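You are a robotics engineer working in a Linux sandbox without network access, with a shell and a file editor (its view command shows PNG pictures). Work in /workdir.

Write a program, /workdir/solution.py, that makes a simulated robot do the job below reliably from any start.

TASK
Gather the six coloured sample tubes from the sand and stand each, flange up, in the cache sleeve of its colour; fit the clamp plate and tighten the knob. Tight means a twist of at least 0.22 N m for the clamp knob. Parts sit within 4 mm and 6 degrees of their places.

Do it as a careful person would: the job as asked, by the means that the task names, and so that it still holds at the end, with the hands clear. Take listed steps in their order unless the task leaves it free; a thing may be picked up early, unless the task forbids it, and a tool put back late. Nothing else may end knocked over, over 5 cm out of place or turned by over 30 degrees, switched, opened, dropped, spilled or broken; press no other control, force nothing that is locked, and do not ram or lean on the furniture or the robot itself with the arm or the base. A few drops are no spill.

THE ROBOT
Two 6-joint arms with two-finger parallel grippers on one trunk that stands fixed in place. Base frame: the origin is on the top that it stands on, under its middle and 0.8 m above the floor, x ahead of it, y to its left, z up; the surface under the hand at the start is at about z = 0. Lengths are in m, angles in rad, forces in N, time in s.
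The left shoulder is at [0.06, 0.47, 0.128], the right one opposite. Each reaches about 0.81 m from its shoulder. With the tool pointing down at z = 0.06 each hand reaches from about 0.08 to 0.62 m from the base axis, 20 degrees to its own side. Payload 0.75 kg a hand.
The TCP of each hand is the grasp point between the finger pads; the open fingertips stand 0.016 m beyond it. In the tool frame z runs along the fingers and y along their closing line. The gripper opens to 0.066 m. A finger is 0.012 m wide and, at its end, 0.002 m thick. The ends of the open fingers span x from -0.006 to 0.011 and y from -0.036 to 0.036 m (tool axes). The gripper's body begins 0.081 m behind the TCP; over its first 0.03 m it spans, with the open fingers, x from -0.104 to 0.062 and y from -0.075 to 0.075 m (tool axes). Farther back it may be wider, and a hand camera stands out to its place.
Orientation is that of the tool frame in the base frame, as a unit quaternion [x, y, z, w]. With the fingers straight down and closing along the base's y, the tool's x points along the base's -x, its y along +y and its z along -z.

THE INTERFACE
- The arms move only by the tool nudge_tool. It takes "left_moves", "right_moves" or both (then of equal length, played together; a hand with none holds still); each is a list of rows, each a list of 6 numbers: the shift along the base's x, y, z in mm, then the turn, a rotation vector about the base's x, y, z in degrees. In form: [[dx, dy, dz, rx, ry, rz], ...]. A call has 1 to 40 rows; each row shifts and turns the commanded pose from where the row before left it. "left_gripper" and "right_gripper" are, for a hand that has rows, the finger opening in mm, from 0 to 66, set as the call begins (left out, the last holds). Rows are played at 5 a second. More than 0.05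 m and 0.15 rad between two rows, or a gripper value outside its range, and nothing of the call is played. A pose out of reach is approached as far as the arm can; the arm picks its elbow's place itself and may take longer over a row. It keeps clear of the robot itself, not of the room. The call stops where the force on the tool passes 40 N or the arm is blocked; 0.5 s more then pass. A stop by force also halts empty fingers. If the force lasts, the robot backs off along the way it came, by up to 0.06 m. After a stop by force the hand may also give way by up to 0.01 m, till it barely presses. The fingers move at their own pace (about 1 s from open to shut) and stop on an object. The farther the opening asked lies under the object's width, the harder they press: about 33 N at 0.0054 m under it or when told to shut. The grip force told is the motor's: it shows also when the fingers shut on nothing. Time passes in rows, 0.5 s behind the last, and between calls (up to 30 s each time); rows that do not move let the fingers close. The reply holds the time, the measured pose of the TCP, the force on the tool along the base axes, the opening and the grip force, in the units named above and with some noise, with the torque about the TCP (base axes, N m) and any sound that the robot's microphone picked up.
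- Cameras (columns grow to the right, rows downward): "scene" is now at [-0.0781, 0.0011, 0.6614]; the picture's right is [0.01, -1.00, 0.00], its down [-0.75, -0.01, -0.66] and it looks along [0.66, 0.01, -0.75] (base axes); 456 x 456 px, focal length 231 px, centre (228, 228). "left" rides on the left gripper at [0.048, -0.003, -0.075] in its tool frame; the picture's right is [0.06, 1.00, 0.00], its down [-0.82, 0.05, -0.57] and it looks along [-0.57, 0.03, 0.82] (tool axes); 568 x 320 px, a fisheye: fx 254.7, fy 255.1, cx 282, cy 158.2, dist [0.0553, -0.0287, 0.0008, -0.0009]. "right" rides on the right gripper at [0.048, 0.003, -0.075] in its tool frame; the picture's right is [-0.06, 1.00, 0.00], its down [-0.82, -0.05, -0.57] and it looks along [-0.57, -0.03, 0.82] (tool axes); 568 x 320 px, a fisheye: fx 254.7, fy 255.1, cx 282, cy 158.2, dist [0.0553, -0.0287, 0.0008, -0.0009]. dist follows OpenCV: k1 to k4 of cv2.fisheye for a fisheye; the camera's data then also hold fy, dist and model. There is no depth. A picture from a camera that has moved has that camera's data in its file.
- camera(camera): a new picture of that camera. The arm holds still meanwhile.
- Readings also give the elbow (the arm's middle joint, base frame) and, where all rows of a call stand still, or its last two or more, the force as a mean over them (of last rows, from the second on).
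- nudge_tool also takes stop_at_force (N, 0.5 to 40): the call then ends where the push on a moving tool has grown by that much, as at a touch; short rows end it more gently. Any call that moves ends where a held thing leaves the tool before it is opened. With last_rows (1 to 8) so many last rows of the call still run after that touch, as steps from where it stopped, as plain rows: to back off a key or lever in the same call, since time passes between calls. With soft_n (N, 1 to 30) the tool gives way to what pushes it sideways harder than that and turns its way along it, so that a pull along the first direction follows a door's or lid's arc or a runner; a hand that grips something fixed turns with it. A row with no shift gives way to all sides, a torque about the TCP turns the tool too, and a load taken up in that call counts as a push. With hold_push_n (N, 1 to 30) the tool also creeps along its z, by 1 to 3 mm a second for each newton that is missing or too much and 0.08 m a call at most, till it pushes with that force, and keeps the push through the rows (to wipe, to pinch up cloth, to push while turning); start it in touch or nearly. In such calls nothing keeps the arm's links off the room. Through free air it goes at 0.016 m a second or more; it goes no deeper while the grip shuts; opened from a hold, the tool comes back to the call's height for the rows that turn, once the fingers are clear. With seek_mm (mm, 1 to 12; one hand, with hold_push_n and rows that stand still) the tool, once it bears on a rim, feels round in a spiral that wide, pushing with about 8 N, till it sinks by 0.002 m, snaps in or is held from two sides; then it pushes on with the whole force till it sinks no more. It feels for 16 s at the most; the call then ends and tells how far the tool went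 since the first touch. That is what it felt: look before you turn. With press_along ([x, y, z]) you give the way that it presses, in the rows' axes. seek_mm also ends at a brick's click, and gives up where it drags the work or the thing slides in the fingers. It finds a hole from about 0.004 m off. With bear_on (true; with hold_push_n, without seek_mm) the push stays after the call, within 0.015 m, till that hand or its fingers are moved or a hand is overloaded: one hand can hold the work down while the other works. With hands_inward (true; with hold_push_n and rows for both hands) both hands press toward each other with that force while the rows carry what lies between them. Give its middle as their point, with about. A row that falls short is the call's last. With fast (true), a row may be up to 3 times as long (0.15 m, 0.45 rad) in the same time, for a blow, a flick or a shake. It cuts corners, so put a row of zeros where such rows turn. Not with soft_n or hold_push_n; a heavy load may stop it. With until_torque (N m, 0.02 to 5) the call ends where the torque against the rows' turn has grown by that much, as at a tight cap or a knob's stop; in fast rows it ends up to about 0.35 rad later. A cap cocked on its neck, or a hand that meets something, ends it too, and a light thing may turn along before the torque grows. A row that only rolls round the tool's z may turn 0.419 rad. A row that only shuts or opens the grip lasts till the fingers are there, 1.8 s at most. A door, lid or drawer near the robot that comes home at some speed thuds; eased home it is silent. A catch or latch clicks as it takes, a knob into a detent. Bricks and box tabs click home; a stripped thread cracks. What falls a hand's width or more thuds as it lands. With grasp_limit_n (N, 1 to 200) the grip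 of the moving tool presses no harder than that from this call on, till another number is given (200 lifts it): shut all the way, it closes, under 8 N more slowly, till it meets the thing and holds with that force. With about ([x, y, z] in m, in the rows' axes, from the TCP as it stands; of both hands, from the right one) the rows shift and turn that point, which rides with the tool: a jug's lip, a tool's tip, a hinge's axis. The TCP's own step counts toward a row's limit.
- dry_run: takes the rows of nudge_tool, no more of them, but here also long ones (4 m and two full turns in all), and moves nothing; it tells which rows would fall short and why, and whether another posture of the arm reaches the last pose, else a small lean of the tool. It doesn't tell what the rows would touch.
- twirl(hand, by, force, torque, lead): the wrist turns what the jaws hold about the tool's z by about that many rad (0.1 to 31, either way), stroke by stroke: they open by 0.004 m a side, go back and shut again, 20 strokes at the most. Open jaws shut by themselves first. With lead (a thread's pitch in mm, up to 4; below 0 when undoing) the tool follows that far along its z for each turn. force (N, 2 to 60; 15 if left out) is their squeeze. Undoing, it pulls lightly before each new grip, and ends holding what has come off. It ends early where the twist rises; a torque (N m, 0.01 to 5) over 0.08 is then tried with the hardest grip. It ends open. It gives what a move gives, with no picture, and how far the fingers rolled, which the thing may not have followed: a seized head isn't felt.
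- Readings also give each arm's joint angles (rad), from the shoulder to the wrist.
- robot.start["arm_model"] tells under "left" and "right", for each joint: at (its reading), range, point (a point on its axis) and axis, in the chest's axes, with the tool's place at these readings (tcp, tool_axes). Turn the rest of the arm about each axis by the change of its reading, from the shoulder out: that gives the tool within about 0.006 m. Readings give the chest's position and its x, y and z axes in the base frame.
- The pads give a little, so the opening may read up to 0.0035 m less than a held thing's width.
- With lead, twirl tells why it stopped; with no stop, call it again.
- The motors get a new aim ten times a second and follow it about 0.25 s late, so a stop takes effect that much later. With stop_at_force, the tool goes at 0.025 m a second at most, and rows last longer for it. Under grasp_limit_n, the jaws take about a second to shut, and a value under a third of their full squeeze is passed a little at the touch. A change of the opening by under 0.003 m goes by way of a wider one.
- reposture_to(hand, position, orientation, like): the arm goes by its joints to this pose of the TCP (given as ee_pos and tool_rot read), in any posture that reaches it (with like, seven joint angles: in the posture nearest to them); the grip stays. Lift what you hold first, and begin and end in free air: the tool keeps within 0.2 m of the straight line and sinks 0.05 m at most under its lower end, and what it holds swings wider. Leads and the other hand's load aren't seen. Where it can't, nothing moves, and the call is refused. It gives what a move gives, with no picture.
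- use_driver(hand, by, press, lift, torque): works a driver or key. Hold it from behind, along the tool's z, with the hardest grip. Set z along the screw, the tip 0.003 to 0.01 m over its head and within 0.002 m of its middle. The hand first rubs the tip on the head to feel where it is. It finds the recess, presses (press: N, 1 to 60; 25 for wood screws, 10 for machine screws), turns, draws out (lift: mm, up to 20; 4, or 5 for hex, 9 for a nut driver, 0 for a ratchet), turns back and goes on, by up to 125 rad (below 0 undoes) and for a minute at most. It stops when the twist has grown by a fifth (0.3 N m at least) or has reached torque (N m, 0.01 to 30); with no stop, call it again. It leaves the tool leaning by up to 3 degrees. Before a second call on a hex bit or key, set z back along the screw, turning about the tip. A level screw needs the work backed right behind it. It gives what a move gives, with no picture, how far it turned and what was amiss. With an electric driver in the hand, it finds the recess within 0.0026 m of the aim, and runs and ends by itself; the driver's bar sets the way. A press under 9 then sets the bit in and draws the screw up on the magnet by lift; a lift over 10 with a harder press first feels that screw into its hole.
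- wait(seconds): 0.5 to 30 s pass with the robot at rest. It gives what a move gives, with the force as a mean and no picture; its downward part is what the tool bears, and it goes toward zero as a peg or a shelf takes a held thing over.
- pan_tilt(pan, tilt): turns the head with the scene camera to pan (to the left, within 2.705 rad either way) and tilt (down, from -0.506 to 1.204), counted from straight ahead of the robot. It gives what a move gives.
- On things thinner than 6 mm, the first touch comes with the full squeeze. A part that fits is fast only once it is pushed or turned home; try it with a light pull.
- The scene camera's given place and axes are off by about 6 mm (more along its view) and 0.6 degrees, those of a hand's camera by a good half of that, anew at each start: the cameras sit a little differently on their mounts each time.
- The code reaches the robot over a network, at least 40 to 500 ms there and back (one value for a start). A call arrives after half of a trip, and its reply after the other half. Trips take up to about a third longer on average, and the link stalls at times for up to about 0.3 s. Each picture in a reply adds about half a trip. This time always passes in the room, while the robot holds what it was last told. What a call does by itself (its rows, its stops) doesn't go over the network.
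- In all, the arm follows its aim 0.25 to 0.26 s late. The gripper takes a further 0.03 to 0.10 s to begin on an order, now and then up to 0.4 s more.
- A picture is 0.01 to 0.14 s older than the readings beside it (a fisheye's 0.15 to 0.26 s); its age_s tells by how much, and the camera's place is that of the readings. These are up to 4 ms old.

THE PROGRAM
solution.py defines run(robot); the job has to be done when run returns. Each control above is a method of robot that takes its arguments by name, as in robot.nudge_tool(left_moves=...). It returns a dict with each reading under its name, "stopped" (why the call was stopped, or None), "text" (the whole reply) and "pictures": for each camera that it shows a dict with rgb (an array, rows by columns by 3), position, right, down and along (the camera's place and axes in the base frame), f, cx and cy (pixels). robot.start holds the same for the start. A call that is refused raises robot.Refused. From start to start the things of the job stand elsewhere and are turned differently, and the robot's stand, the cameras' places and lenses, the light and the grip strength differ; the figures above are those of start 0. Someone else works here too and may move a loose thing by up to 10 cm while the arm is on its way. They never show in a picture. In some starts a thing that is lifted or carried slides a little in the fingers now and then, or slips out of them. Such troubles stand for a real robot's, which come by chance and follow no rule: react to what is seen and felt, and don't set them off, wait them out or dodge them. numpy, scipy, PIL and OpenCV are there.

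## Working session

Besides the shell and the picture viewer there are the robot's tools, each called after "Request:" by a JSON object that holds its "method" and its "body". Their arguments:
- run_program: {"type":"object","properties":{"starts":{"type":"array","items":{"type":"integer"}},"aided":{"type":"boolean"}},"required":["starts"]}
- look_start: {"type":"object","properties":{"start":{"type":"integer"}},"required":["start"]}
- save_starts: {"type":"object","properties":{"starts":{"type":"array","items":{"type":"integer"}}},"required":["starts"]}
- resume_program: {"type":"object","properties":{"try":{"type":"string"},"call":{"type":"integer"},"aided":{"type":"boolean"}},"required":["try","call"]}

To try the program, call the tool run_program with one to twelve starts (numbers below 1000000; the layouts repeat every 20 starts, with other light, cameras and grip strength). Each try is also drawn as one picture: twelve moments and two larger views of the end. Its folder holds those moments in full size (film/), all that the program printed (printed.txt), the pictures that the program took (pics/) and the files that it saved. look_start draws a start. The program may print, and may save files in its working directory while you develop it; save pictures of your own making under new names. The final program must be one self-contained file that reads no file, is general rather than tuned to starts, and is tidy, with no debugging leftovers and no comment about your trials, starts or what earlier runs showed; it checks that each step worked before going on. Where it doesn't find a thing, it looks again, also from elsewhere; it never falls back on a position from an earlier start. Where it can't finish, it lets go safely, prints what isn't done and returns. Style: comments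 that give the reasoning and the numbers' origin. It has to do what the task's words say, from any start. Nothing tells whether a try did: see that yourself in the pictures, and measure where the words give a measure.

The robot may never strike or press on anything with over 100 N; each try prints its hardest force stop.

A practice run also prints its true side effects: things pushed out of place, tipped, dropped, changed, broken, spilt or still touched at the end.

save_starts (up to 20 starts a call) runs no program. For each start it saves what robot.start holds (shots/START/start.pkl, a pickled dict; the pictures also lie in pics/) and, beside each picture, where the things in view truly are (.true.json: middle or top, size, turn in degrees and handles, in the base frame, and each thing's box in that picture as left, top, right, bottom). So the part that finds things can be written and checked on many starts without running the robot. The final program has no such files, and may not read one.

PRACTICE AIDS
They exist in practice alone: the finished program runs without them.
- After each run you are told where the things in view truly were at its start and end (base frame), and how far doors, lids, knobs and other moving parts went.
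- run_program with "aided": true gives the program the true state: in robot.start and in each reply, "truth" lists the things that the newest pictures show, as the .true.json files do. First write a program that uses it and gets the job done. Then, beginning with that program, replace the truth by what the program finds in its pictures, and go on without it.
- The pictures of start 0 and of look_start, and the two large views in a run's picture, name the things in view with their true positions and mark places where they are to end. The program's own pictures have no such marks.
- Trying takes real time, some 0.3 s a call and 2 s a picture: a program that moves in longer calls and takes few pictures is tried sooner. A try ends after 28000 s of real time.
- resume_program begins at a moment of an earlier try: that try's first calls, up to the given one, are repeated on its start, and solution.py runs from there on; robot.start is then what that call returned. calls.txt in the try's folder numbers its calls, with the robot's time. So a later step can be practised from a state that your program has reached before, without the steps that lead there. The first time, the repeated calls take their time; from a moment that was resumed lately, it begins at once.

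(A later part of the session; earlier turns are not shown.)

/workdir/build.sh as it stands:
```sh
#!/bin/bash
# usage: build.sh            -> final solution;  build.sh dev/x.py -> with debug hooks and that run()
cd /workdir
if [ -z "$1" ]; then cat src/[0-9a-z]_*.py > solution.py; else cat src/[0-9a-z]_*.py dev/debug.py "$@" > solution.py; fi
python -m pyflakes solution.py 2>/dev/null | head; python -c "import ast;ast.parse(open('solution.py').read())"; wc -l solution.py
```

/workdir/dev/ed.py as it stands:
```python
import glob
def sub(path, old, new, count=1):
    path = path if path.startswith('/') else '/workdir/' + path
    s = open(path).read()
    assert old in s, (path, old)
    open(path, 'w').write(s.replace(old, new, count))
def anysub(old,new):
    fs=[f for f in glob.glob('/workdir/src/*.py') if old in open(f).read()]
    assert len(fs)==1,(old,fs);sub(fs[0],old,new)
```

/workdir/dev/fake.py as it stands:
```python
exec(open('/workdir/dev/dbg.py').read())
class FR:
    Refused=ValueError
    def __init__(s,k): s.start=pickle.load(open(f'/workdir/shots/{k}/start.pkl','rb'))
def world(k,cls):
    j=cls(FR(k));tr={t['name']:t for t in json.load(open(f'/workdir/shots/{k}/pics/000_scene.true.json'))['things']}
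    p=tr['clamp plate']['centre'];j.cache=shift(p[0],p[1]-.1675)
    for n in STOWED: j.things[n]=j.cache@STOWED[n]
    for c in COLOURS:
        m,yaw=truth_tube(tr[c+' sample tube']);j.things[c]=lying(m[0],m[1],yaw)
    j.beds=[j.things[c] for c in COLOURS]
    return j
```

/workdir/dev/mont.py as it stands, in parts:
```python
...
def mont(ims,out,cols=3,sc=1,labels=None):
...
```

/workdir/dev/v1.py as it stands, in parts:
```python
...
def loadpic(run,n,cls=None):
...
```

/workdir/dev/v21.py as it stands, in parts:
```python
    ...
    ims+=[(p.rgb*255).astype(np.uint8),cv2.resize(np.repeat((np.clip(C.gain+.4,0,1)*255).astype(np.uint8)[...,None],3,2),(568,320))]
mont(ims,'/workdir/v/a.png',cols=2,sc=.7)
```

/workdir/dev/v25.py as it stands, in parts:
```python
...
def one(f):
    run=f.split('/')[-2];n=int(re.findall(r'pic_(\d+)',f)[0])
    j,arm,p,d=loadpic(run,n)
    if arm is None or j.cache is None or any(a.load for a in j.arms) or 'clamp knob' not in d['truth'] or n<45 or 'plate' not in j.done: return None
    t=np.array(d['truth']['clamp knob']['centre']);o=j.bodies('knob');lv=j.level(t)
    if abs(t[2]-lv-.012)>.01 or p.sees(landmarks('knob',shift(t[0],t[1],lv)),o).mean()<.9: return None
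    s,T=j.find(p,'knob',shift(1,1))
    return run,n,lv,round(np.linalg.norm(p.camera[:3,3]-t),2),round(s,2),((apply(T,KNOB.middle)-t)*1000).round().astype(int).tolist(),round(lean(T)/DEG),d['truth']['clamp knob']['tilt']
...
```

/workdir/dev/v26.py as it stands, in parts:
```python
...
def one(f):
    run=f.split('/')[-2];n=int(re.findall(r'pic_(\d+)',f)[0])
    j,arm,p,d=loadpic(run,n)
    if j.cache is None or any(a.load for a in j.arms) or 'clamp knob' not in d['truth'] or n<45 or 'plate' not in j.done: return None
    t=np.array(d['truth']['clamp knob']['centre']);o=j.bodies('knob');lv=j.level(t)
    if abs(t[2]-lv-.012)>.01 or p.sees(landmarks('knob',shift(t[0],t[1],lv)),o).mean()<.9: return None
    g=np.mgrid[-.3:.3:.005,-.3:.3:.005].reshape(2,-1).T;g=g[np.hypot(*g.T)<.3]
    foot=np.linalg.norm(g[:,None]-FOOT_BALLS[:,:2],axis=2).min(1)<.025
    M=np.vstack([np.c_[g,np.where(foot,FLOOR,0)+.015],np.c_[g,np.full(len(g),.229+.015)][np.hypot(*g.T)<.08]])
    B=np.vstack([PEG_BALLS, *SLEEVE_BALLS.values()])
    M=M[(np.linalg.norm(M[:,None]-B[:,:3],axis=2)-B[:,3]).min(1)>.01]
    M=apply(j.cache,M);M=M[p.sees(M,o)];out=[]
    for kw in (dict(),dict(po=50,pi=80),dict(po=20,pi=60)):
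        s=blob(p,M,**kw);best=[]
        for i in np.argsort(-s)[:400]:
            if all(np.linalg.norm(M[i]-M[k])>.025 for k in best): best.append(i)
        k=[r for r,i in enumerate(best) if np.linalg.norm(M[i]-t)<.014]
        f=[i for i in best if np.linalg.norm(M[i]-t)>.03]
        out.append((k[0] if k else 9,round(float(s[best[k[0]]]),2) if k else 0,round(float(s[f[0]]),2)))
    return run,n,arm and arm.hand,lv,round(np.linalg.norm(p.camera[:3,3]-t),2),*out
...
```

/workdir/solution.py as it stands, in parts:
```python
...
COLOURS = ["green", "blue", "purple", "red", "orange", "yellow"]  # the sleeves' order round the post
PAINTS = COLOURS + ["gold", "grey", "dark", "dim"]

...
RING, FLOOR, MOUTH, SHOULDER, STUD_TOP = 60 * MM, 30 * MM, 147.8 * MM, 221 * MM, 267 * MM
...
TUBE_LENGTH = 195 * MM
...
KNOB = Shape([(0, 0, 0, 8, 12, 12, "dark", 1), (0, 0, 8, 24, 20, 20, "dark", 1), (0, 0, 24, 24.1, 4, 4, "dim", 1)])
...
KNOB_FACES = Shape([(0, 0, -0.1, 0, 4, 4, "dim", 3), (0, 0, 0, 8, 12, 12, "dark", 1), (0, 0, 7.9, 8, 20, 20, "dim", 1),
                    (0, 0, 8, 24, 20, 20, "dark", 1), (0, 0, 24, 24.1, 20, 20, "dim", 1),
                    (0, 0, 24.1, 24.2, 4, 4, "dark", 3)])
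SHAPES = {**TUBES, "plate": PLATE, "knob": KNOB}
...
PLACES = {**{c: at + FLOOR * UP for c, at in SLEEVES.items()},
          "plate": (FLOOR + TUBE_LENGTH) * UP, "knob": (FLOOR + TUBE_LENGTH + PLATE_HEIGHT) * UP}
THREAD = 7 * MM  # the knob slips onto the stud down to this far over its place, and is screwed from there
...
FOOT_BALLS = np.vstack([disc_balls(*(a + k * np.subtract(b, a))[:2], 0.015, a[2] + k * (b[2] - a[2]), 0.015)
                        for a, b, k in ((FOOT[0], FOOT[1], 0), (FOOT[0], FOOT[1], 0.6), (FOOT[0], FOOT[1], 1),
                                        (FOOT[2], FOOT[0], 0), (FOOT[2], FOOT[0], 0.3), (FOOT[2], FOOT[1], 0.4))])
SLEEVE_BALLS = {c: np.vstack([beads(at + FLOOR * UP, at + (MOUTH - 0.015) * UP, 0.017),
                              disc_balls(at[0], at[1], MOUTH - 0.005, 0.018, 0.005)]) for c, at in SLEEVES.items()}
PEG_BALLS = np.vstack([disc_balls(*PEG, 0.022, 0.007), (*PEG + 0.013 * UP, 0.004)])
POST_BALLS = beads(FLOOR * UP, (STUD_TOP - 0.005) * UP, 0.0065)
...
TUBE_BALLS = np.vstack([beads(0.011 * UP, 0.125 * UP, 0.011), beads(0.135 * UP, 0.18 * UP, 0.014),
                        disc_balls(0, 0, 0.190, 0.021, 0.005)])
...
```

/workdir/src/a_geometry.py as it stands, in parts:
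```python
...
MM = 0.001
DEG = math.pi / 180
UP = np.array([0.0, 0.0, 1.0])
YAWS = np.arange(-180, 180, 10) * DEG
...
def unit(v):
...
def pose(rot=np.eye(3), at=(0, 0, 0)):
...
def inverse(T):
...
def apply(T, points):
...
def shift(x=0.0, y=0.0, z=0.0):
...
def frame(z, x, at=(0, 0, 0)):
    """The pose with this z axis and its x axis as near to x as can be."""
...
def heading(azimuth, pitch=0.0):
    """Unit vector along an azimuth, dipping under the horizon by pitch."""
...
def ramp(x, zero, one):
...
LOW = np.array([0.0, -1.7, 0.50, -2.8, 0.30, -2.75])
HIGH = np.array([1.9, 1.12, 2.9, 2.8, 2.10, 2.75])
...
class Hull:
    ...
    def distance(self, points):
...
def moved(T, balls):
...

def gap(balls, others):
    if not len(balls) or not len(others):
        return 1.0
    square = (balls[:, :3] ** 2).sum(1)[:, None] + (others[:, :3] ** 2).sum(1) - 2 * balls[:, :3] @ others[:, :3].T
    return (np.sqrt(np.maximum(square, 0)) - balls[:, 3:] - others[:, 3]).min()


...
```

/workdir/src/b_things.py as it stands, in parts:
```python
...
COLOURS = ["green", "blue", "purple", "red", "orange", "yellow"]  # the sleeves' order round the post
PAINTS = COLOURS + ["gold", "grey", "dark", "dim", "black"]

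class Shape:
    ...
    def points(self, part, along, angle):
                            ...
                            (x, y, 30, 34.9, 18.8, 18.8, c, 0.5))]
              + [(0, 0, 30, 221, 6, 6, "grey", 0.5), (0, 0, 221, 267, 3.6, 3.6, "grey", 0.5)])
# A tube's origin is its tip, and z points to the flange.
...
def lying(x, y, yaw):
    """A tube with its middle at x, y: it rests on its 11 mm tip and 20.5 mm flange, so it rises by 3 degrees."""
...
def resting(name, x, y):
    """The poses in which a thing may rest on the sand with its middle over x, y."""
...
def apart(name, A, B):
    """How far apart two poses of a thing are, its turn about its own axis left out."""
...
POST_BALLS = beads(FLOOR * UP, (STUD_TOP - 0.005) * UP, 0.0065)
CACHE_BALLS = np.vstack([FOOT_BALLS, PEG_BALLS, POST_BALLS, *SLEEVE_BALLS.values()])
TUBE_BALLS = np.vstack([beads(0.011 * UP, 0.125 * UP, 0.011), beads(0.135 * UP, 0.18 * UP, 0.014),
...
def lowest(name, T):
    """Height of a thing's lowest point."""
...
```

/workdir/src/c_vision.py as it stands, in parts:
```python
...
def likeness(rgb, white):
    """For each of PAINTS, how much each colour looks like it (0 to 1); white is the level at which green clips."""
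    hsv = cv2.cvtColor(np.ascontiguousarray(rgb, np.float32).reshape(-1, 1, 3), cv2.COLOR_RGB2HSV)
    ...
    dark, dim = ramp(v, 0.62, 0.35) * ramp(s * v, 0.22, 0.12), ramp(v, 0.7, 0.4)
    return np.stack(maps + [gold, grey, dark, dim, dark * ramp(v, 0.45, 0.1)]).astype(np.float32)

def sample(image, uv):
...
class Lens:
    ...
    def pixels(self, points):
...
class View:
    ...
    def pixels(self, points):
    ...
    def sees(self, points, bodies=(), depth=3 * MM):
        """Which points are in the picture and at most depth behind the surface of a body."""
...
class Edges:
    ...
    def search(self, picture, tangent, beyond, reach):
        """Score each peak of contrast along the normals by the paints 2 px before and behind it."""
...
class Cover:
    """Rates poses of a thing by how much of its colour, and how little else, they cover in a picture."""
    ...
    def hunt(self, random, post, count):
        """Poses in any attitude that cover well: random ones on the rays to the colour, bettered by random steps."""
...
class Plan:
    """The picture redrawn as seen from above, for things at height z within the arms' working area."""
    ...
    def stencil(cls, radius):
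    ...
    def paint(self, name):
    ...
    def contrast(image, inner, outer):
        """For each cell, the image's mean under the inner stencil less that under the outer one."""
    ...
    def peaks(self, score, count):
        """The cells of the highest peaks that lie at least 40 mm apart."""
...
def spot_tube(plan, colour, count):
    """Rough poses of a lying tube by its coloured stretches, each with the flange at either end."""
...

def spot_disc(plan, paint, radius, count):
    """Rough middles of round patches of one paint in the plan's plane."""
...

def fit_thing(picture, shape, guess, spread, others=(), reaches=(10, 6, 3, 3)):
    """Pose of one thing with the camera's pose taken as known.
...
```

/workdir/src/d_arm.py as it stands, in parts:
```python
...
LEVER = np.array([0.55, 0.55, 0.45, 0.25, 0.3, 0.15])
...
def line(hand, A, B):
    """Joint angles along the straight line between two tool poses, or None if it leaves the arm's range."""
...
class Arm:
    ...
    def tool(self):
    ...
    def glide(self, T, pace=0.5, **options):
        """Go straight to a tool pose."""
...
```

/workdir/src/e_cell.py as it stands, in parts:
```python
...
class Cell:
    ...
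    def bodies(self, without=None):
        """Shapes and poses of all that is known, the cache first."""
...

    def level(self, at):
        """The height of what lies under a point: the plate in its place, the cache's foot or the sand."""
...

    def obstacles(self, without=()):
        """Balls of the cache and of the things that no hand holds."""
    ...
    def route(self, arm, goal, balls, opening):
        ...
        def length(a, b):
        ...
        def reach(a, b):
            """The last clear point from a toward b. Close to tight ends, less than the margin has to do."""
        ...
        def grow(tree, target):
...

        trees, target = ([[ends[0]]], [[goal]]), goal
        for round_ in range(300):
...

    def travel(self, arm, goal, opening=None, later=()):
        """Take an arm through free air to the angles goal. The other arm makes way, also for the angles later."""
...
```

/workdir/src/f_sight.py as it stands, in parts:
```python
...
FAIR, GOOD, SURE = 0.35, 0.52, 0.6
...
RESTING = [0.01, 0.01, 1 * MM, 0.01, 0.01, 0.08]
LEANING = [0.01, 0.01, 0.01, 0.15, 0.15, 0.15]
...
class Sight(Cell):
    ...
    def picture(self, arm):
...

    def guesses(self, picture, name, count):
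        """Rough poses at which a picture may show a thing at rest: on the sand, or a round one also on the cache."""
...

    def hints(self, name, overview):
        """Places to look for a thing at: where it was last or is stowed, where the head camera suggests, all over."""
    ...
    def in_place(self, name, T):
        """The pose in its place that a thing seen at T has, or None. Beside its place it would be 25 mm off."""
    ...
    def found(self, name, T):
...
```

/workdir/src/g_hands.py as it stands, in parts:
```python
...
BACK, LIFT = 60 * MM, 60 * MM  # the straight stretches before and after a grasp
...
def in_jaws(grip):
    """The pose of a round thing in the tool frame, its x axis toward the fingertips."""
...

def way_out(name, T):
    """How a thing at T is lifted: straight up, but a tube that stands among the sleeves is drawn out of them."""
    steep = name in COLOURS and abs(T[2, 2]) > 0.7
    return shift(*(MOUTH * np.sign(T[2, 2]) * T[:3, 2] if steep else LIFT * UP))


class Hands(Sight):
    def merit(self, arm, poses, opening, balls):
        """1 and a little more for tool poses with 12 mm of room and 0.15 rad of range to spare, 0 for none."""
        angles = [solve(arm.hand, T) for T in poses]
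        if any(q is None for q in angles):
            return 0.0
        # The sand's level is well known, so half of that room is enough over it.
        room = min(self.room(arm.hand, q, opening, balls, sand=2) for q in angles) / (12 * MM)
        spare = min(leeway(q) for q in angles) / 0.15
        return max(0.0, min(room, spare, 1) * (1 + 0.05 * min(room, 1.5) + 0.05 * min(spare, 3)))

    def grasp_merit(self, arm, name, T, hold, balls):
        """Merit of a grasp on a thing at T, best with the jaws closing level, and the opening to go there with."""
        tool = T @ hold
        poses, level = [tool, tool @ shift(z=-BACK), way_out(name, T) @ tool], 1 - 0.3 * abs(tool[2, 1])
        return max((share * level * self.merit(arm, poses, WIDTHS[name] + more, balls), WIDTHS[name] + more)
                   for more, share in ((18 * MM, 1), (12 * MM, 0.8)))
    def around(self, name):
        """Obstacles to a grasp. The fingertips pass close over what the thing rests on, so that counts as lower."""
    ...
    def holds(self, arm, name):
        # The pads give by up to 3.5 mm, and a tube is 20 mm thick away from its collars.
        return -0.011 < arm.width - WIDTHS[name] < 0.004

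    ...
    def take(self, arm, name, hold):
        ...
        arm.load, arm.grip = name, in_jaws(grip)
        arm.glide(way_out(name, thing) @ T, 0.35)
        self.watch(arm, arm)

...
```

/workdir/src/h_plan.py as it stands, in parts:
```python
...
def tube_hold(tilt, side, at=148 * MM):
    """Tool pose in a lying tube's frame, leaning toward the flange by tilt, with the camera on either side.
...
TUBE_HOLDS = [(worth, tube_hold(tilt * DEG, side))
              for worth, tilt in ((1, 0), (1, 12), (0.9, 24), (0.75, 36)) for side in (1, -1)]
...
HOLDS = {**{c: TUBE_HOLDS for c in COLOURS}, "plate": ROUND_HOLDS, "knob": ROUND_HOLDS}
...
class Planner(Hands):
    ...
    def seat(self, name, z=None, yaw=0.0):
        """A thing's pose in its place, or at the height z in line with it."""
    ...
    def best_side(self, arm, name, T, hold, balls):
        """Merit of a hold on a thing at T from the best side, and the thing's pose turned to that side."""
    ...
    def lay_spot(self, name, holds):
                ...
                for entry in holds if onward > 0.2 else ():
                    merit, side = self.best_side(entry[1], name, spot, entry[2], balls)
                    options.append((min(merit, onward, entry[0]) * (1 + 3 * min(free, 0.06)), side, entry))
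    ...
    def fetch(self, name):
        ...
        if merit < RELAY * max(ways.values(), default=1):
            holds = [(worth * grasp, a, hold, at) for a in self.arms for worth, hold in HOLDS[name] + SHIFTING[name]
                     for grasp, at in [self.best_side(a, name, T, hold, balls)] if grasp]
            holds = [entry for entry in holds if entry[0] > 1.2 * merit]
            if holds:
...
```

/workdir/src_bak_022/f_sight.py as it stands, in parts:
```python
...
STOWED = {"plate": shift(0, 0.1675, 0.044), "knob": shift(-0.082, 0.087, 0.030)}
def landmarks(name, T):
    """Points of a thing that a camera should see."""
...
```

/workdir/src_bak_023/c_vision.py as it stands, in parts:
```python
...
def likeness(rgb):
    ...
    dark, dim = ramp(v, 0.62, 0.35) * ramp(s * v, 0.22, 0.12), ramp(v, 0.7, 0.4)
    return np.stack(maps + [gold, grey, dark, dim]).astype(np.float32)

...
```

```bash
cd /workdir/dev && python - <<'E'
from ed import *
import re
anysub('"dark", "dim", "black"]','"dark", "dim"]')
anysub('dark, dim, dark * ramp(v, 0.45, 0.1)])','dark, dim])')
anysub('''def gap(balls, others):
    if not len(balls) or not len(others):
        return 1.0
    square = (balls[:, :3] ** 2).sum(1)[:, None] + (others[:, :3] ** 2).sum(1) - 2 * balls[:, :3] @ others[:, :3].T
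    return (np.sqrt(np.maximum(square, 0)) - balls[:, 3:] - others[:, 3]).min()
''','''def distance(points, balls):
    """How far each point is from the nearest ball."""
    square = (points ** 2).sum(-1)[..., None] + (balls[:, :3] ** 2).sum(1) - 2 * points @ balls[:, :3].T
    return (np.sqrt(np.maximum(square, 0)) - balls[:, 3]).min(-1, initial=1.0)


def gap(balls, others):
    return (distance(balls[:, :3], others) - balls[:, 3]).min(initial=1.0)
''')
anysub('''+ [(0, 0, 30, 221, 6, 6, "grey", 0.5), (0, 0, 221, 267, 3.6, 3.6, "grey", 0.5)])''',
'''+ [(0, 0, 30, 221, 6, 6, "grey", 0.5), (0, 0, 221, 267, 3.6, 3.6, "grey", 0.5),
                 (0, 167.5, 30, 44, 22, 22, "dark", 0)])''')
anysub('''CACHE_BALLS = np.vstack([FOOT_BALLS, PEG_BALLS, POST_BALLS, *SLEEVE_BALLS.values()])''',
'''BASE_BALLS = np.vstack([FOOT_BALLS, PEG_BALLS, *SLEEVE_BALLS.values()])
CACHE_BALLS = np.vstack([BASE_BALLS, POST_BALLS])''')
s=open('../src/e_cell.py').read();a=s.index('    def level(self');b=s.index('    def obstacles(')
open('../src/e_cell.py','w').write(s[:a]+'''    def level(self, points):
        """The height of what lies under each point: the plate in its place, the cache's foot or the sand."""
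        at, deck = apply(inverse(self.cache), points), PLACES["plate"][2] + 4 * MM
        over_plate = ("plate" in self.done) & (at[..., 2] > deck) & (np.hypot(at[..., 0], at[..., 1]) < 0.08)
        over_foot = (at[..., 2] > FLOOR) & (distance(at * (1, 1, 0) + 0.015 * UP, FOOT_BALLS) < 0.01)
        return np.select([over_plate, over_foot], [deck, FLOOR], 0.0)

'''+s[b:])
s=open('../src/f_sight.py').read();a=s.index('    def guesses(self');b=s.index('    def hints(')
open('../src/f_sight.py','w').write(s[:a]+'''    def knob_fits(self, middles):
        """Whether the knob can have its middle at these points: not in the cache's base, nor over 0.3 m from it."""
        at = apply(inverse(self.cache), middles)
        return (distance(at, BASE_BALLS) > 8 * MM) & (np.hypot(at[..., 0], at[..., 1]) < 0.3)

    def guesses(self, picture, name, count):
        """Rough poses at which a picture may show a thing at rest."""
        others = self.bodies(name)
        if name in COLOURS:
            return spot_tube(Plan(picture, 18 * MM, others), name, count)
        if name == "plate":
            return [T for z in (0, STOWED["plate"][2, 3]) for T in spot_plate(Plan(picture, z, others), count)]
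        middles = apply(self.cache, np.mgrid[-0.3:0.3:0.005, -0.3:0.3:0.005, 0.1:0.4:0.2].reshape(3, -1).T)
        middles[:, 2] = self.level(middles) + KNOB.middle[2]
        middles = np.unique(middles[self.knob_fits(middles) & picture.sees(middles, others)].round(4), axis=0)
        return [shift(*at - KNOB.middle) for at in spot_knob(picture, middles, count)]

    def find(self, picture, name, hint):
        """The best fit of a thing in a picture, tried first at the pose hint: its share and the pose."""
        others, shape = self.bodies(name), KNOB_FACES if name == "knob" else SHAPES[name]

        def fitted(guess, spread):
            if picture.sees(landmarks(name, guess), others).mean() < 0.3:
                return 0, guess
            fit = fit_thing(picture, shape, guess, spread, others, (14, 8, 4, 3) if name == "knob" else (8, 5, 3, 3))
            T, least = fit.bodies[0][1], 30
            share = fit.share[0] - 0.05 * (spread is LEANING)  # more freedom fits better anyway
            if name == "knob":  # its outline also finds edges in shadows and among pebbles
                middle = apply(T, [shape.middle])
                share = (share - 0.15 * ramp(blackness(picture, middle)[0], 0.4, 0.1)) * self.knob_fits(middle)[0]
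            elif name == "plate":  # only its hub tells which way up it is, and it does not turn over in a short fall
                share *= T[2, 2] > 0
            elif self.in_place(name, T) is not None:  # little but grey shows of a tube in its sleeve
                share, least = share + 0.1, 15
            return (share, T) if share > 0 and fit.found[0] > least and lowest(name, T) > -5 * MM else (0, guess)

        def best(guesses, spread):
            return max((fitted(guess, spread) for guess in guesses), key=lambda f: f[0], default=(0, hint))

        def attitudes(T):
            """The knob looks alike whichever way it lies, so each way is tried."""
            middle = apply(T, shape.middle)
            return [shift(z=self.level(middle)) @ way for way in resting(name, *middle[:2])] if name == "knob" else [T]

        fits = [best(attitudes(hint) + [self.cache @ shift(*PLACES[name] + THREAD * UP * (name == "knob"))], RESTING)]
        if fits[0][0] < SURE:
            fits.append(best([way for T in self.guesses(picture, name, 2) for way in attitudes(T)], RESTING))
        if max(f[0] for f in fits) < SURE and name != "knob":
            fits.append(best(Cover(picture, shape, others).hunt(self.random, self.cache[:3, 3], 5), LEANING))
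        return max(fits + [fitted(T, LEANING) for _, T in fits], key=lambda f: f[0])

'''+s[b:])
s=open('../src/c_vision.py').read();a=s.index('def spot_disc(');b=s.index('def fit_thing(')
open('../src/c_vision.py','w').write(s[:a]+'''def spot_plate(plan, count):
    """Rough poses of the plate, by round patches of gold in the plan's plane."""
    r = np.hypot(*Plan.stencil(0.09))
    score = Plan.contrast(plan.paint("gold"), r < 0.075, (r > 0.08) & (r < 0.09))
    return [shift(*plan.points[cell]) for cell in plan.peaks(score, count)]


def blackness(picture, middles):
    """How much darker a ball of the knob's size at each point looks than what is round it, as a logarithm."""
    across = np.cross(middles - picture.camera[:3, 3], picture.camera[:3, 0])
    axes = np.stack([across, np.cross(middles - picture.camera[:3, 3], across)], 1)
    ring = np.array([heading(a)[:2] for a in YAWS[::3]]) @ (axes / np.linalg.norm(axes, axis=2, keepdims=True))
    light = np.log(cv2.blur(picture.rgb.max(-1), (3, 3)) + 0.05)
    inner, outer = (sample(light, picture.pixels(middles[:, None] + r * ring)) for r in (0.012, 0.028))
    # The percentiles let a glint on the knob pass, and a black finger beside it.
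    return np.percentile(outer, 40, axis=1) - np.percentile(inner, 70, axis=1)


def spot_knob(picture, middles, count):
    """The blackest of the points middles, at least 25 mm apart."""
    best, score = [], blackness(picture, middles) if len(middles) else np.zeros(0)
    while len(best) < count and score.max(initial=0) > 0.2:
        best.append(middles[score.argmax()])
        score[np.linalg.norm(middles - best[-1], axis=1) < 0.025] = 0
    return best


'''+s[b:])
E
sed -i 's/lv=j.level(t)/lv=float(j.level(t))/' v25.py; time python v25.py
```

```text
023_start0 401 0.03 0.16 0.59 [-1, -1, -1] 0 0
023_start0 403 0.03 0.13 0.34 [-3, -19, 9] 90 0
023_start12 313 0.03 0.16 0.62 [-5, 5, -2] 1 0
023_start12 315 0.03 0.13 0.37 [-12, 12, 3] 92 0
023_start12 330 0.03 0.22 0.66 [-4, 4, 0] 0 0
023_start12 334 0.03 0.24 0.63 [-6, 6, -1] 0 0
023_start12 336 0.03 0.15 0.64 [-4, 6, -2] 0 0
023_start12 338 0.03 0.13 0.61 [-3, 6, -2] 0 0
023_start2 241 0.03 0.15 0.63 [5, -2, -1] 0 0
023_start2 243 0.03 0.13 0.6 [5, -3, -1] 0 0
023_start2 255 0.03 0.24 0.69 [3, -2, 0] 0 0
023_start2 257 0.03 0.22 0.68 [3, -1, 0] 0 0
023_start2 268 0.03 0.3 0.65 [3, 0, 0] 0 0
023_start2 289 0.03 0.25 0.69 [1, -2, 0] 0 0
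023_start2 315 0.03 0.3 0.67 [3, -2, 0] 0 0
023_start2 331 0.03 0.3 0.51 [4, 1, 8] 90 0
023_start2 337 0.03 0.23 0.65 [3, 0, 0] 0 0
023_start2 344 0.03 0.23 0.65 [2, -2, -1] 0 0
023_start2 361 0.03 0.27 0.71 [2, -2, 0] 0 0
023_start2 365 0.03 0.51 0.7 [4, 0, 0] 0 0
023_start2 375 0.03 0.2 0.63 [3, -2, 0] 0 0
023_start2 383 0.03 0.32 0.65 [2, -2, 0] 0 0
023_start2 385 0.03 0.14 0.64 [4, -1, 1] 1 0
023_start2 389 0.03 0.12 0.62 [3, -2, 1] 1 0
023_start5 426 0.03 0.16 0.64 [0, 2, -1] 0 0
023_start5 428 0.03 0.13 0.64 [1, 1, 0] 0 0
023_start5 441 0.0 0.3 0.7 [0, 1, 0] 0 0
023_start5 445 0.0 0.24 0.74 [-2, 0, 0] 0 0
023_start5 447 0.0 0.16 0.75 [0, 0, -1] 0 0
023_start5 449 0.0 0.14 0.75 [0, 0, -1] 0 0
023_start9 267 0.03 0.16 0.69 [4, -2, -1] 0 0
023_start9 269 0.03 0.13 0.68 [5, -3, -1] 0 0
023_start9 298 0.229 0.25 0.52 [5, 0, 1] 180 180
023_start9 300 0.229 0.28 0.71 [4, 2, -1] 180 180
023_start9 302 0.229 0.22 0.66 [4, -1, -1] 180 180
023_start9 304 0.229 0.16 0.37 [-1, 7, 0] 180 180
023_start9 314 0.229 0.3 0.25 [39, -48, 23] 0 180
023_start9 316 0.229 0.21 0.7 [5, 0, -2] 180 180
023_start9 323 0.229 0.22 0.72 [5, 1, -1] 180 180
023_start9 325 0.229 0.15 0.33 [6, 7, -1] 80 180
023_start9 333 0.229 0.22 0.65 [5, -1, -1] 180 180
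023_start9 335 0.229 0.15 0.63 [5, 2, -1] 180 180
023_start9 341 0.229 0.21 0.67 [1, -3, 0] 180 180
023_start9 344 0.229 0.15 0.58 [5, -1, -11] 2 180
023_start9 349 0.229 0.24 0.61 [6, 0, 0] 180 180
023_start9 369 0.229 0.23 0.46 [12, -103, 8] 90 180
real	4m38.866s
user	6m50.395s
sys	0m23.686s
```

```bash
cd /workdir/dev && grep -c blackness ../src/*.py && time python v19.py knob 022_start4 022_start6 022_start10 023_start0 023_start12 023_start5 2>&1 | cut -c1-110
```

```text
../src/a_geometry.py:0
../src/b_things.py:0
../src/c_vision.py:2
../src/d_arm.py:0
../src/e_cell.py:0
../src/f_sight.py:1
../src/g_hands.py:0
../src/h_plan.py:0
../src/i_tubes.py:0
../src/j_clamp.py:0
../src/k_job.py:0
022_start4 49 0.63 -> 0.6 [-5.1  0.3 -0.9] 0 3.2
022_start4 224 0.71 -> 0.67 [-5.3 -1.5  0. ] 0 4.3
022_start4 227 0.71 -> 0.69 [-4.3 -1.1  1.2] 0 3.4
022_start6 51 0.63 -> 0.66 [-2.4  1.1 -1.1] 1 3.6
022_start6 261 0.66 -> 0.67 [-1.7  2.  -1.3] 0 3.2
022_start6 264 0.64 -> 0.65 [-2.3  1.6 -1. ] 0 3.5
022_start10 56 0.56 -> 0.55 [-1.8  0.7 -1.1] 0 10.2
022_start10 243 0.49 -> 0.63 [ 0.1  2.7 -0.6] 0 3.0
022_start10 251 0.6 -> 0.63 [-0.4  1.  -0.3] 0 2.9
022_start10 253 0.55 -> 0.48 [-0.7  1.1 -0.6] 0 10.3
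022_start10 256 0.56 -> 0.46 [-0.6  1.3 -0.2] 0 10.5
022_start10 263 0.57 -> 0.64 [-2.9  2.3 -0.5] 0 2.9
022_start10 265 0.62 -> 0.63 [ 0.7  2.3 -0.2] 0 3.2
022_start10 268 0.63 -> 0.64 [-0.1  2.4 -0.1] 0 3.4
023_start0 49 0.62 -> 0.56 [-0.7 -1.3 -1.3] 0 9.4
023_start0 401 0.58 -> 0.59 [-0.5 -1.  -1. ] 0 8.1
023_start0 403 0.58 -> 0.58 [-0.  -1.4 -0.6] 0 10.7
023_start12 49 0.65 -> 0.64 [-2.8  4.8 -0.5] 0 3.4
023_start12 313 0.62 -> 0.62 [-4.9  5.2 -1.8] 1 3.2
023_start12 315 0.6 -> 0.6 [-3.3  6.2 -1.6] 1 3.7
023_start12 330 0.49 -> 0.66 [-3.5  4.1 -0.5] 0 8.2
023_start12 332 0.6 -> 0.62 [  2.2  72.8 -29.4] 0 6.1
023_start12 334 0.63 -> 0.63 [-5.8  5.6 -0.9] 0 8.3
023_start12 336 0.64 -> 0.63 [-3.6  6.4 -2.2] 0 3.2
023_start12 338 0.61 -> 0.61 [-3.2  6.5 -2. ] 0 3.4
023_start5 49 0.64 -> 0.58 [-2.2 -0.2 -1.5] 0 8.4
023_start5 426 0.64 -> 0.64 [ 0.   1.9 -0.6] 0 2.5
023_start5 428 0.64 -> 0.64 [ 0.5  1.5 -0.1] 0 3.4
023_start5 443 0.64 -> 0.63 [-0.4  2.2 -0.3] 0 8.0
023_start5 445 0.73 -> 0.74 [-1.7  0.4 -0.4] 0 8.9
023_start5 447 0.75 -> 0.75 [-0.3  0.4 -1.1] 0 3.3
023_start5 449 0.75 -> 0.75 [-0.1  0.3 -1.1] 0 3.3
real	2m58.202s
user	2m53.458s
sys	0m3.953s
```

```bash
cd /workdir/dev && cat > v23.py <<'E'
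exec(open('v1.py').read())
ims=[];L=[]
for run,n in [('023_start12',332),('022_start10',56),('022_start10',253),('022_start10',256),('023_start0',49),('023_start5',49)]:
    j,arm,p,d=loadpic(run,n)
    hint=j.things.get('knob',j.lost.get('knob',j.cache@STOWED['knob']))
    s,T=j.find(p,'knob',hint)
    im=(p.rgb*255).astype(np.uint8).copy()
    t=d['truth']['clamp knob']['centre']
    cv2.circle(im,tuple(p.pixels(apply(T,KNOB.middle)).astype(int).tolist()),30,(255,0,255),1)
    cv2.circle(im,tuple(p.pixels(np.array(t)).astype(int).tolist()),36,(0,255,0),1)
    ims.append(im[::-1,::-1]);L.append((n,round(float(s),2),round(float(blackness(p,apply(T,[KNOB.middle]))[0]),2)))
mont(ims,'/workdir/v/a.png',cols=3,labels=L);print(L)
E
python v23.py
```

```text
[(332, 0.62, 1.21), (56, 0.55, 0.22), (253, 0.48, -0.24), (256, 0.46, 0.07), (49, 0.56, 0.27), (49, 0.58, 0.28)]
```

View /workdir/v/a.png

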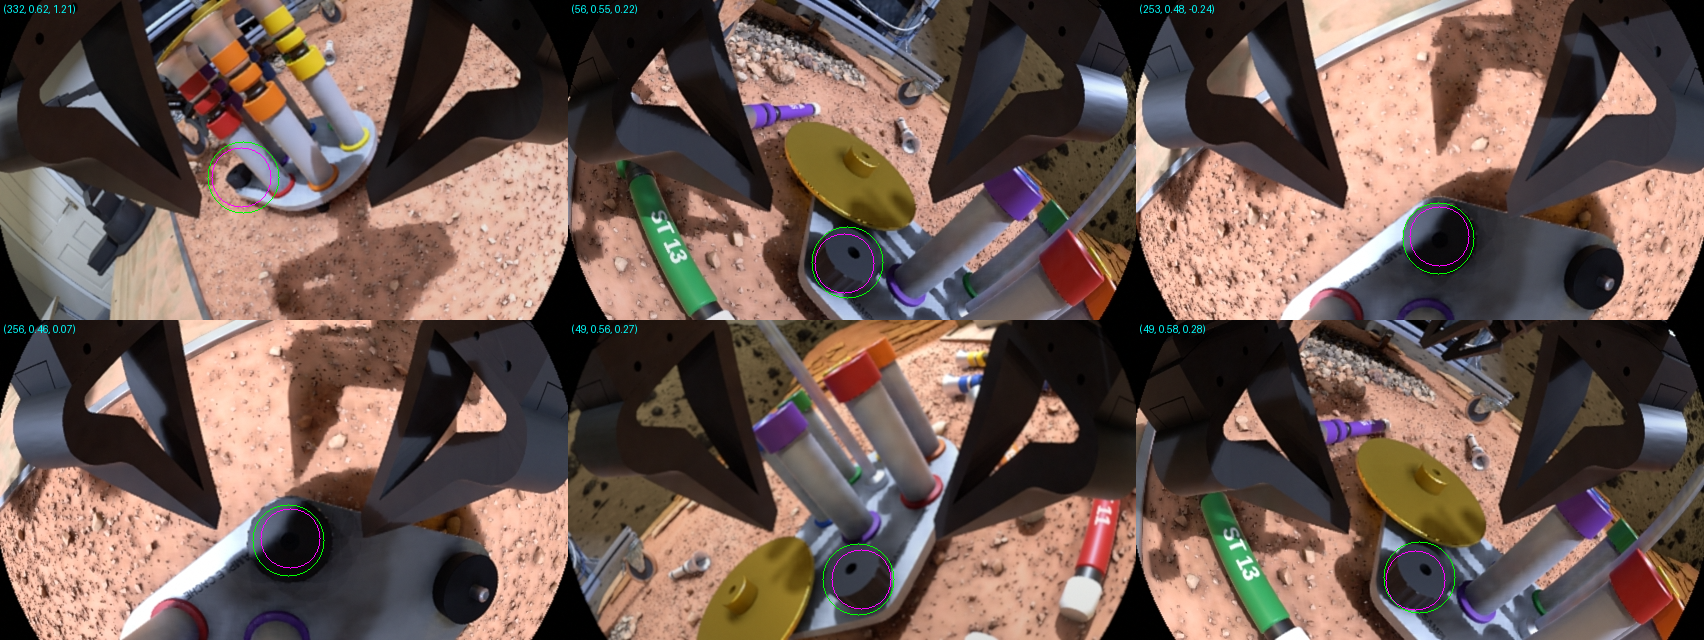

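```bash
cd /workdir/dev && python - <<'E'
from ed import *
anysub('''            if name == "knob":  # its outline also finds edges in shadows and among pebbles
                middle = apply(T, [shape.middle])
                share = (share - 0.15 * ramp(blackness(picture, middle)[0], 0.4, 0.1)) * self.knob_fits(middle)[0]
''','''            if name == "knob":  # on the sand its outline also finds edges in shadows and among pebbles
                middle = apply(T, shape.middle)
                doubt = ramp(blackness(picture, middle[None])[0], 0.4, 0.1) * (middle[2] < FLOOR)
                share = (share - 0.15 * doubt) * self.knob_fits(middle)
''')
# ---- holds
anysub('''def tube_hold(tilt, side, at=148 * MM):
    """Tool pose in a lying tube's frame, leaning toward the flange by tilt, with the camera on either side.

    At 148 mm from the tip the pads span both collars. The fingertips stay 9 mm over the sand, where they
    pass over the crumbs, which are up to 8 mm high.
    """
    T = frame(heading(0, tilt), side * heading(0, tilt + 90 * DEG), at * UP) @ shift(x=-2.5 * MM)
    tips = apply(lying(0, 0, 0) @ T, [(-6 * MM, 0, 16 * MM), (11 * MM, 0, 16 * MM)])
    return T @ shift(z=(tips[:, 2].min() - 9 * MM) / math.cos(tilt))
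''','''def tube_hold(tilt, side, at=148 * MM, roll=0.0, over=9 * MM):
    """Tool pose in a lying tube's frame, leaning toward the flange by tilt and round the tube by roll.

    The camera may be on either side. At 148 mm from the tip the pads span both collars, and 9 mm over
    the sand the open fingertips pass over the crumbs, which are up to 8 mm high.
    """
    T = frame(heading(roll, tilt), side * heading(roll, tilt + 90 * DEG), at * UP) @ shift(x=-2.5 * MM)
    world = lying(0, 0, 0) @ T
    tips = apply(world, MM * np.array([(x, y, 16) for x in (-6, 11) for y in (-22, 22)]))
    return T @ shift(z=(tips[:, 2].min() - over) / -world[2, 2])
''')
anysub('''SHIFTING = {**{c: [(0.7, tube_hold(0, side, 90 * MM)) for side in (1, -1)] for c in COLOURS},
''','''AWKWARD_HOLDS = [(0.7 * math.cos(tilt * DEG) - abs(roll) / 100, tube_hold(tilt * DEG, side, at * MM, roll * DEG, 5 * MM))
                 for tilt in (-55, -40, -20, 0, 20, 40, 55) for side in (1, -1) for at in (55, 95, 148) for roll in (-18, 0, 18)]
SHIFTING = {**{c: AWKWARD_HOLDS for c in COLOURS},
''')
anysub('''            holds = [entry for entry in holds if entry[0] > 1.2 * merit]
''','''            holds = sorted((entry for entry in holds if entry[0] > 1.2 * merit), key=lambda entry: -entry[0])[:8]
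''')
E
cat > t7.py <<'E'
exec(open('fake.py').read())
import matplotlib; matplotlib.use('Agg'); import matplotlib.pyplot as plt
from multiprocessing import Pool
def job(k):
    j=world(k,Job);rng=np.random.default_rng(k);R=[]
    for c in COLOURS[1:]: j.things[c]=j.seat(c)
    name='green'
    while len(R)<150:
        x,y,yaw=j.cache[0,3]+rng.uniform(-.28,.25),j.cache[1,3]+rng.uniform(-.38,.38),rng.uniform(-np.pi,np.pi)
        T=lying(x,y,yaw)
        if gap(moved(T,TUBE_BALLS),j.obstacles([name]))<0: continue
        j.things[name]=T;b=j.around(name)
        m=[max(w*j.best_side(a,name,T,h,b)[0] for a in j.arms for w,h in H) for H in (TUBE_HOLDS,AWKWARD_HOLDS)]
        R.append((x,y,yaw,*m))
    return j.cache,np.array(R)
with Pool(2) as P: out=P.map(job,(0,1))
fig,ax=plt.subplots(1,2,figsize=(16,7))
for a,(C,R) in zip(ax,out):
    for x,y,yaw,m0,m1 in R:
        p=apply(lying(x,y,yaw),[(0,0,0),TUBE_LENGTH*UP]);c='g' if m0>.1 else 'b' if m1>.05 else 'r'
        a.plot(-p[:,1],p[:,0],c,alpha=.25 if c=='g' else 1);a.plot(-p[1,1],p[1,0],c+'o',alpha=.25 if c=='g' else 1)
    B=moved(C,FOOT_BALLS);a.plot(-B[:,1],B[:,0],'ks');a.set_aspect(1);print((R[:,3]>.1).mean(),(R[:,3:].max(1)>.05).mean())
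plt.tight_layout();plt.savefig('/workdir/v/a.png',dpi=80)
E
time python t7.py
```

```text
Traceback (most recent call last):
  File "/workdir/dev/t7.py", line 2, in <module>
    import matplotlib; matplotlib.use('Agg'); import matplotlib.pyplot as plt
    ^^^^^^^^^^^^^^^^^
ModuleNotFoundError: No module named 'matplotlib'

real	0m1.127s
user	0m1.200s
sys	0m0.132s
```

```bash
cd /workdir/dev && python - <<'E'
s=open('t7.py').read()
s=s.replace("import matplotlib; matplotlib.use('Agg'); import matplotlib.pyplot as plt\n","")
s=s[:s.index('fig,ax')]+'''ims=[]
px=lambda p:(int(420-p[1]*850),int(680-p[0]*850))
for C,R in out:
    im=np.full((660,840,3),255,np.uint8)
    for b in moved(C,FOOT_BALLS): cv2.circle(im,px(b),12,(120,120,120),-1)
    for x,y,yaw,m0,m1 in R:
        p=apply(lying(x,y,yaw),[(0,0,0),TUBE_LENGTH*UP]);c=(190,235,190) if m0>.1 else (0,0,255) if m1>.05 else (255,0,0)
        cv2.line(im,px(p[0]),px(p[1]),c,1);cv2.circle(im,px(p[1]),4,c,-1)
    print((R[:,3]>.1).mean(),(R[:,3:].max(1)>.05).mean());ims.append(im)
mont(ims,'/workdir/v/a.png',cols=2)
'''
open('t7.py','w').write(s)
E
time python t7.py
```

```text
0.62 0.9133333333333333
0.7066666666666667 0.9666666666666667
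real	2m53.531s
user	5m35.437s
sys	0m0.332s
```

View /workdir/v/a.png

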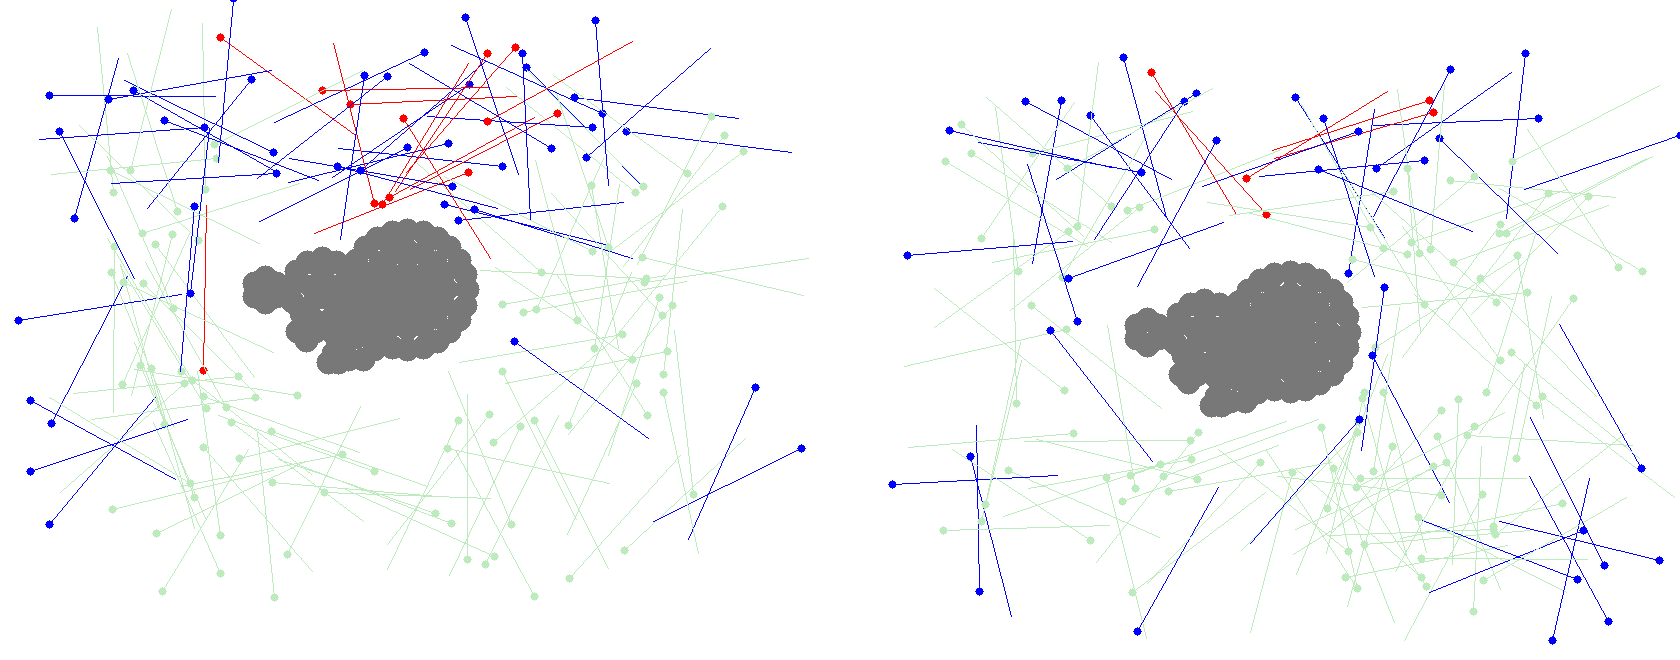

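```bash
cd /workdir/dev && python - <<'E'
from ed import *
anysub('''def way_out(name, T):
    """How a thing at T is lifted: straight up, but a tube that stands among the sleeves is drawn out of them."""
    steep = name in COLOURS and abs(T[2, 2]) > 0.7
    return shift(*(MOUTH * np.sign(T[2, 2]) * T[:3, 2] if steep else LIFT * UP))


class Hands(Sight):
''','''class Hands(Sight):
    def way_out(self, name, T):
        """The shifts by which a thing at T is lifted. A tube is first drawn out of the sleeves or from under the plate."""
        if name in COLOURS and abs(T[2, 2]) > 0.7:
            return [shift(*MOUTH * np.sign(T[2, 2]) * T[:3, 2])]
        if name in COLOURS and "plate" in self.things:
            away = min(landmarks(name, T) - self.things["plate"][:3, 3], key=np.linalg.norm)
            short = 0.1 - np.linalg.norm(away[:2])  # the plate's radius and the flange's, and 5 mm more
            if short > 0 > away[2]:
                aside = short * (unit(away * (1, 1, 0)) + 0.2 * UP)
                return [shift(*aside), shift(*aside + LIFT * UP)]
        return [shift(z=LIFT)]

''')
anysub('''        poses, level = [tool, tool @ shift(z=-BACK), way_out(name, T) @ tool], 1 - 0.3 * abs(tool[2, 1])
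''','''        poses = [tool, tool @ shift(z=-BACK)] + [lift @ tool for lift in self.way_out(name, T)]
        level = 1 - 0.3 * abs(tool[2, 1])
''')
anysub('''        arm.glide(way_out(name, thing) @ T, 0.35)
''','''        for lift in self.way_out(name, thing):
            arm.glide(lift @ T, 0.35)
''')
anysub('return -0.011 < arm.width','return -0.013 < arm.width')
anysub('''            holds = [(worth * grasp, a, hold, at) for a in self.arms for worth, hold in HOLDS[name] + SHIFTING[name]
                     for grasp, at in [self.best_side(a, name, T, hold, balls)] if grasp]
''','''            holds = [(worth * grasp, a, hold, at) for a in self.arms for worth, hold in HOLDS[name] + SHIFTING[name]
                     for grasp, at in [self.best_side(a, name, T, hold, balls)]]
''')
anysub('merit, side = self.best_side(entry[1], name, spot, entry[2], balls)','merit, side = self.best_side(entry[1], name, spot, inverse(in_jaws(inverse(entry[2]))), balls)')
s=open('../src/e_cell.py').read();a=s.index('        trees, target = ([[ends[0]]]');b=s.index('    def travel(')
open('../src/e_cell.py','w').write(s[:a]+'''        def search():
            trees, target = ([[ends[0]]], [[goal]]), goal
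            for round_ in range(300):
                one, two = trees[::1 if round_ % 2 == 0 else -1]
                tip = grow(one, target)
                if grow(two, tip) is tip:
                    return trees[0][-1] + trees[1][-1][-2::-1]
                scatter = self.random.normal(size=6) * (0.03 + 0.002 * round_) / LEVER
                target = np.clip(ends[0] + self.random.random() * (goal - ends[0]) + scatter, LOW, HIGH)
            return None

        def shortened(path):
            """The way with corners cut between random points of it."""
            for _ in range(30):
                path = path[:1] + [q for p, q in zip(path, path[1:]) if length(p, q) > 1e-6]
                if len(path) > 2:
                    i, j = sorted(self.random.choice(len(path) - 1, 2, replace=False))
                    parts = self.random.choice([0, 1, *self.random.random(2)], 2)
                    a, b = (path[k] + part * (path[k + 1] - path[k]) for k, part in zip((i, j), parts))
                    if reach(a, b) is b:
                        path = path[:i + 1] + [a, b] + path[j + 1:]
            return np.array(path)

        # The shortest of several ways keeps a load low and near the cache.
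        paths = [shortened(path) for path in itertools.islice(iter(search, None), 5 if arm.load else 2)]
        return [*min(paths, key=lambda p: length(p[:-1], p[1:]).sum())[1:-1], goal] if paths else None

'''+s[b:])
E
time python t2.py 2>&1 | cut -c1-150
```

```text
layout 0 {'green': 32, 'blue': 66, 'purple': 128, 'red': 166, 'orange': 121, 'yellow': 66, 'plate': 52, 'knob': 52} 20.92953109741211
  take red right az 90 dip 81 [1.22 0.04] yaw 20 1.22 t 0.2
  take green left az -78 dip 81 [1.21 0.04] yaw -85 1.11 t 0.3
  take purple left az 24 dip 69 [1.05 0.04] yaw -110 1.22 t 0.2
  take orange right az 126 dip 81 [1.13 0.04] yaw 90 1.22 t 0.3
  take blue right az -6 dip 87 [1.22 0.04] lay [ 0.262 -0.039  0.016] lean 87 90 t 1.7
  take blue left az -90 dip 81 [1.22 0.04] yaw -100 1.19 t 0.2
  take yellow right az -18 dip 87 [0.98 0.04] lay [ 0.419 -0.215  0.016] lean 87 -6 t 2.2
  take yellow right az 174 dip 81 [1.23 0.04] yaw 95 1.2 t 0.3
  take plate left az 10 dip 40 [1.17 0.05] yaw -25 1.23 t 1.3
  take knob left az 0 dip 40 [1.2  0.06] yaw -25 1.23 t 2.1
left 35 0.0 -95.0
layout 1 {'green': 49, 'blue': 70, 'purple': 140, 'red': 169, 'orange': 139, 'yellow': 77, 'plate': 93, 'knob': 93} 21.935624599456787
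  take red right az 90 dip 81 [1.22 0.04] yaw 25 1.22 t 0.5
  take orange right az 126 dip 81 [1.13 0.04] yaw 90 1.22 t 0.3
  take green left az -78 dip 81 [1.21 0.04] yaw -95 1.14 t 0.3
  take purple left az 24 dip 69 [1.05 0.04] yaw -90 1.22 t 0.2
  take yellow right az -18 dip 87 [0.96 0.04] lay [ 0.212 -0.089  0.016] lean 87 90 t 1.4
  take yellow right az -90 dip 81 [1.23 0.04] yaw 90 1.2 t 0.2
  take blue right az -6 dip 87 [1.23 0.04] lay [ 0.212 -0.089  0.016] lean 87 90 t 1.8
  take blue left az -90 dip 81 [1.22 0.04] yaw -105 1.21 t 0.3
  take plate left az 10 dip 40 [1.17 0.05] yaw -40 1.22 t 1.4
  take knob left az -80 dip 35 [1.11 0.06] yaw -30 1.23 t 2.8
right 35 115.0 -10.0
layout 2 {'green': 33, 'blue': 64, 'purple': 121, 'red': 169, 'orange': 126, 'yellow': 65, 'plate': 54, 'knob': 54} 20.369392156600952
  take red right az 90 dip 81 [1.22 0.04] yaw 20 1.22 t 0.3
  take orange right az 126 dip 81 [1.13 0.04] yaw 90 1.22 t 0.3
  take green left az -78 dip 81 [1.22 0.04] yaw -80 1.06 t 0.3
  take purple left az 24 dip 69 [1.05 0.04] yaw -85 1.22 t 0.2
  take yellow right az -18 dip 87 [0.95 0.04] lay [ 0.262 -0.089  0.016] lean 87 90 t 2.4
  take yellow right az -90 dip 81 [1.23 0.04] yaw 90 1.18 t 0.3
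  take blue right az -6 dip 87 [1.22 0.04] lay [ 0.262 -0.089  0.016] lean 87 90 t 1.8
  take blue left az -90 dip 81 [1.22 0.04] yaw -95 1.2 t 0.3
  take plate left az 10 dip 40 [1.17 0.05] yaw -50 1.17 t 1.0
  take knob left az 0 dip 40 [1.2  0.06] yaw -50 1.17 t 2.2
right 35 100.0 -5.0
real	1m58.149s
user	1m57.534s
sys	0m0.271s
```

```bash
cd /workdir/dev && python - <<'E'
from ed import *
anysub('''            except Trouble as trouble:
                print(f"Looking again, since {trouble}.")''','''            except (Trouble, ValueError, cv2.error) as trouble:  # the latter: a picture that gives a fit nothing to work on
                print(f"Looking again: {trouble}.")''')
E
cat x0.py; cd .. && ./build.sh dev/x0.py
```

```text
2182 solution.py
```

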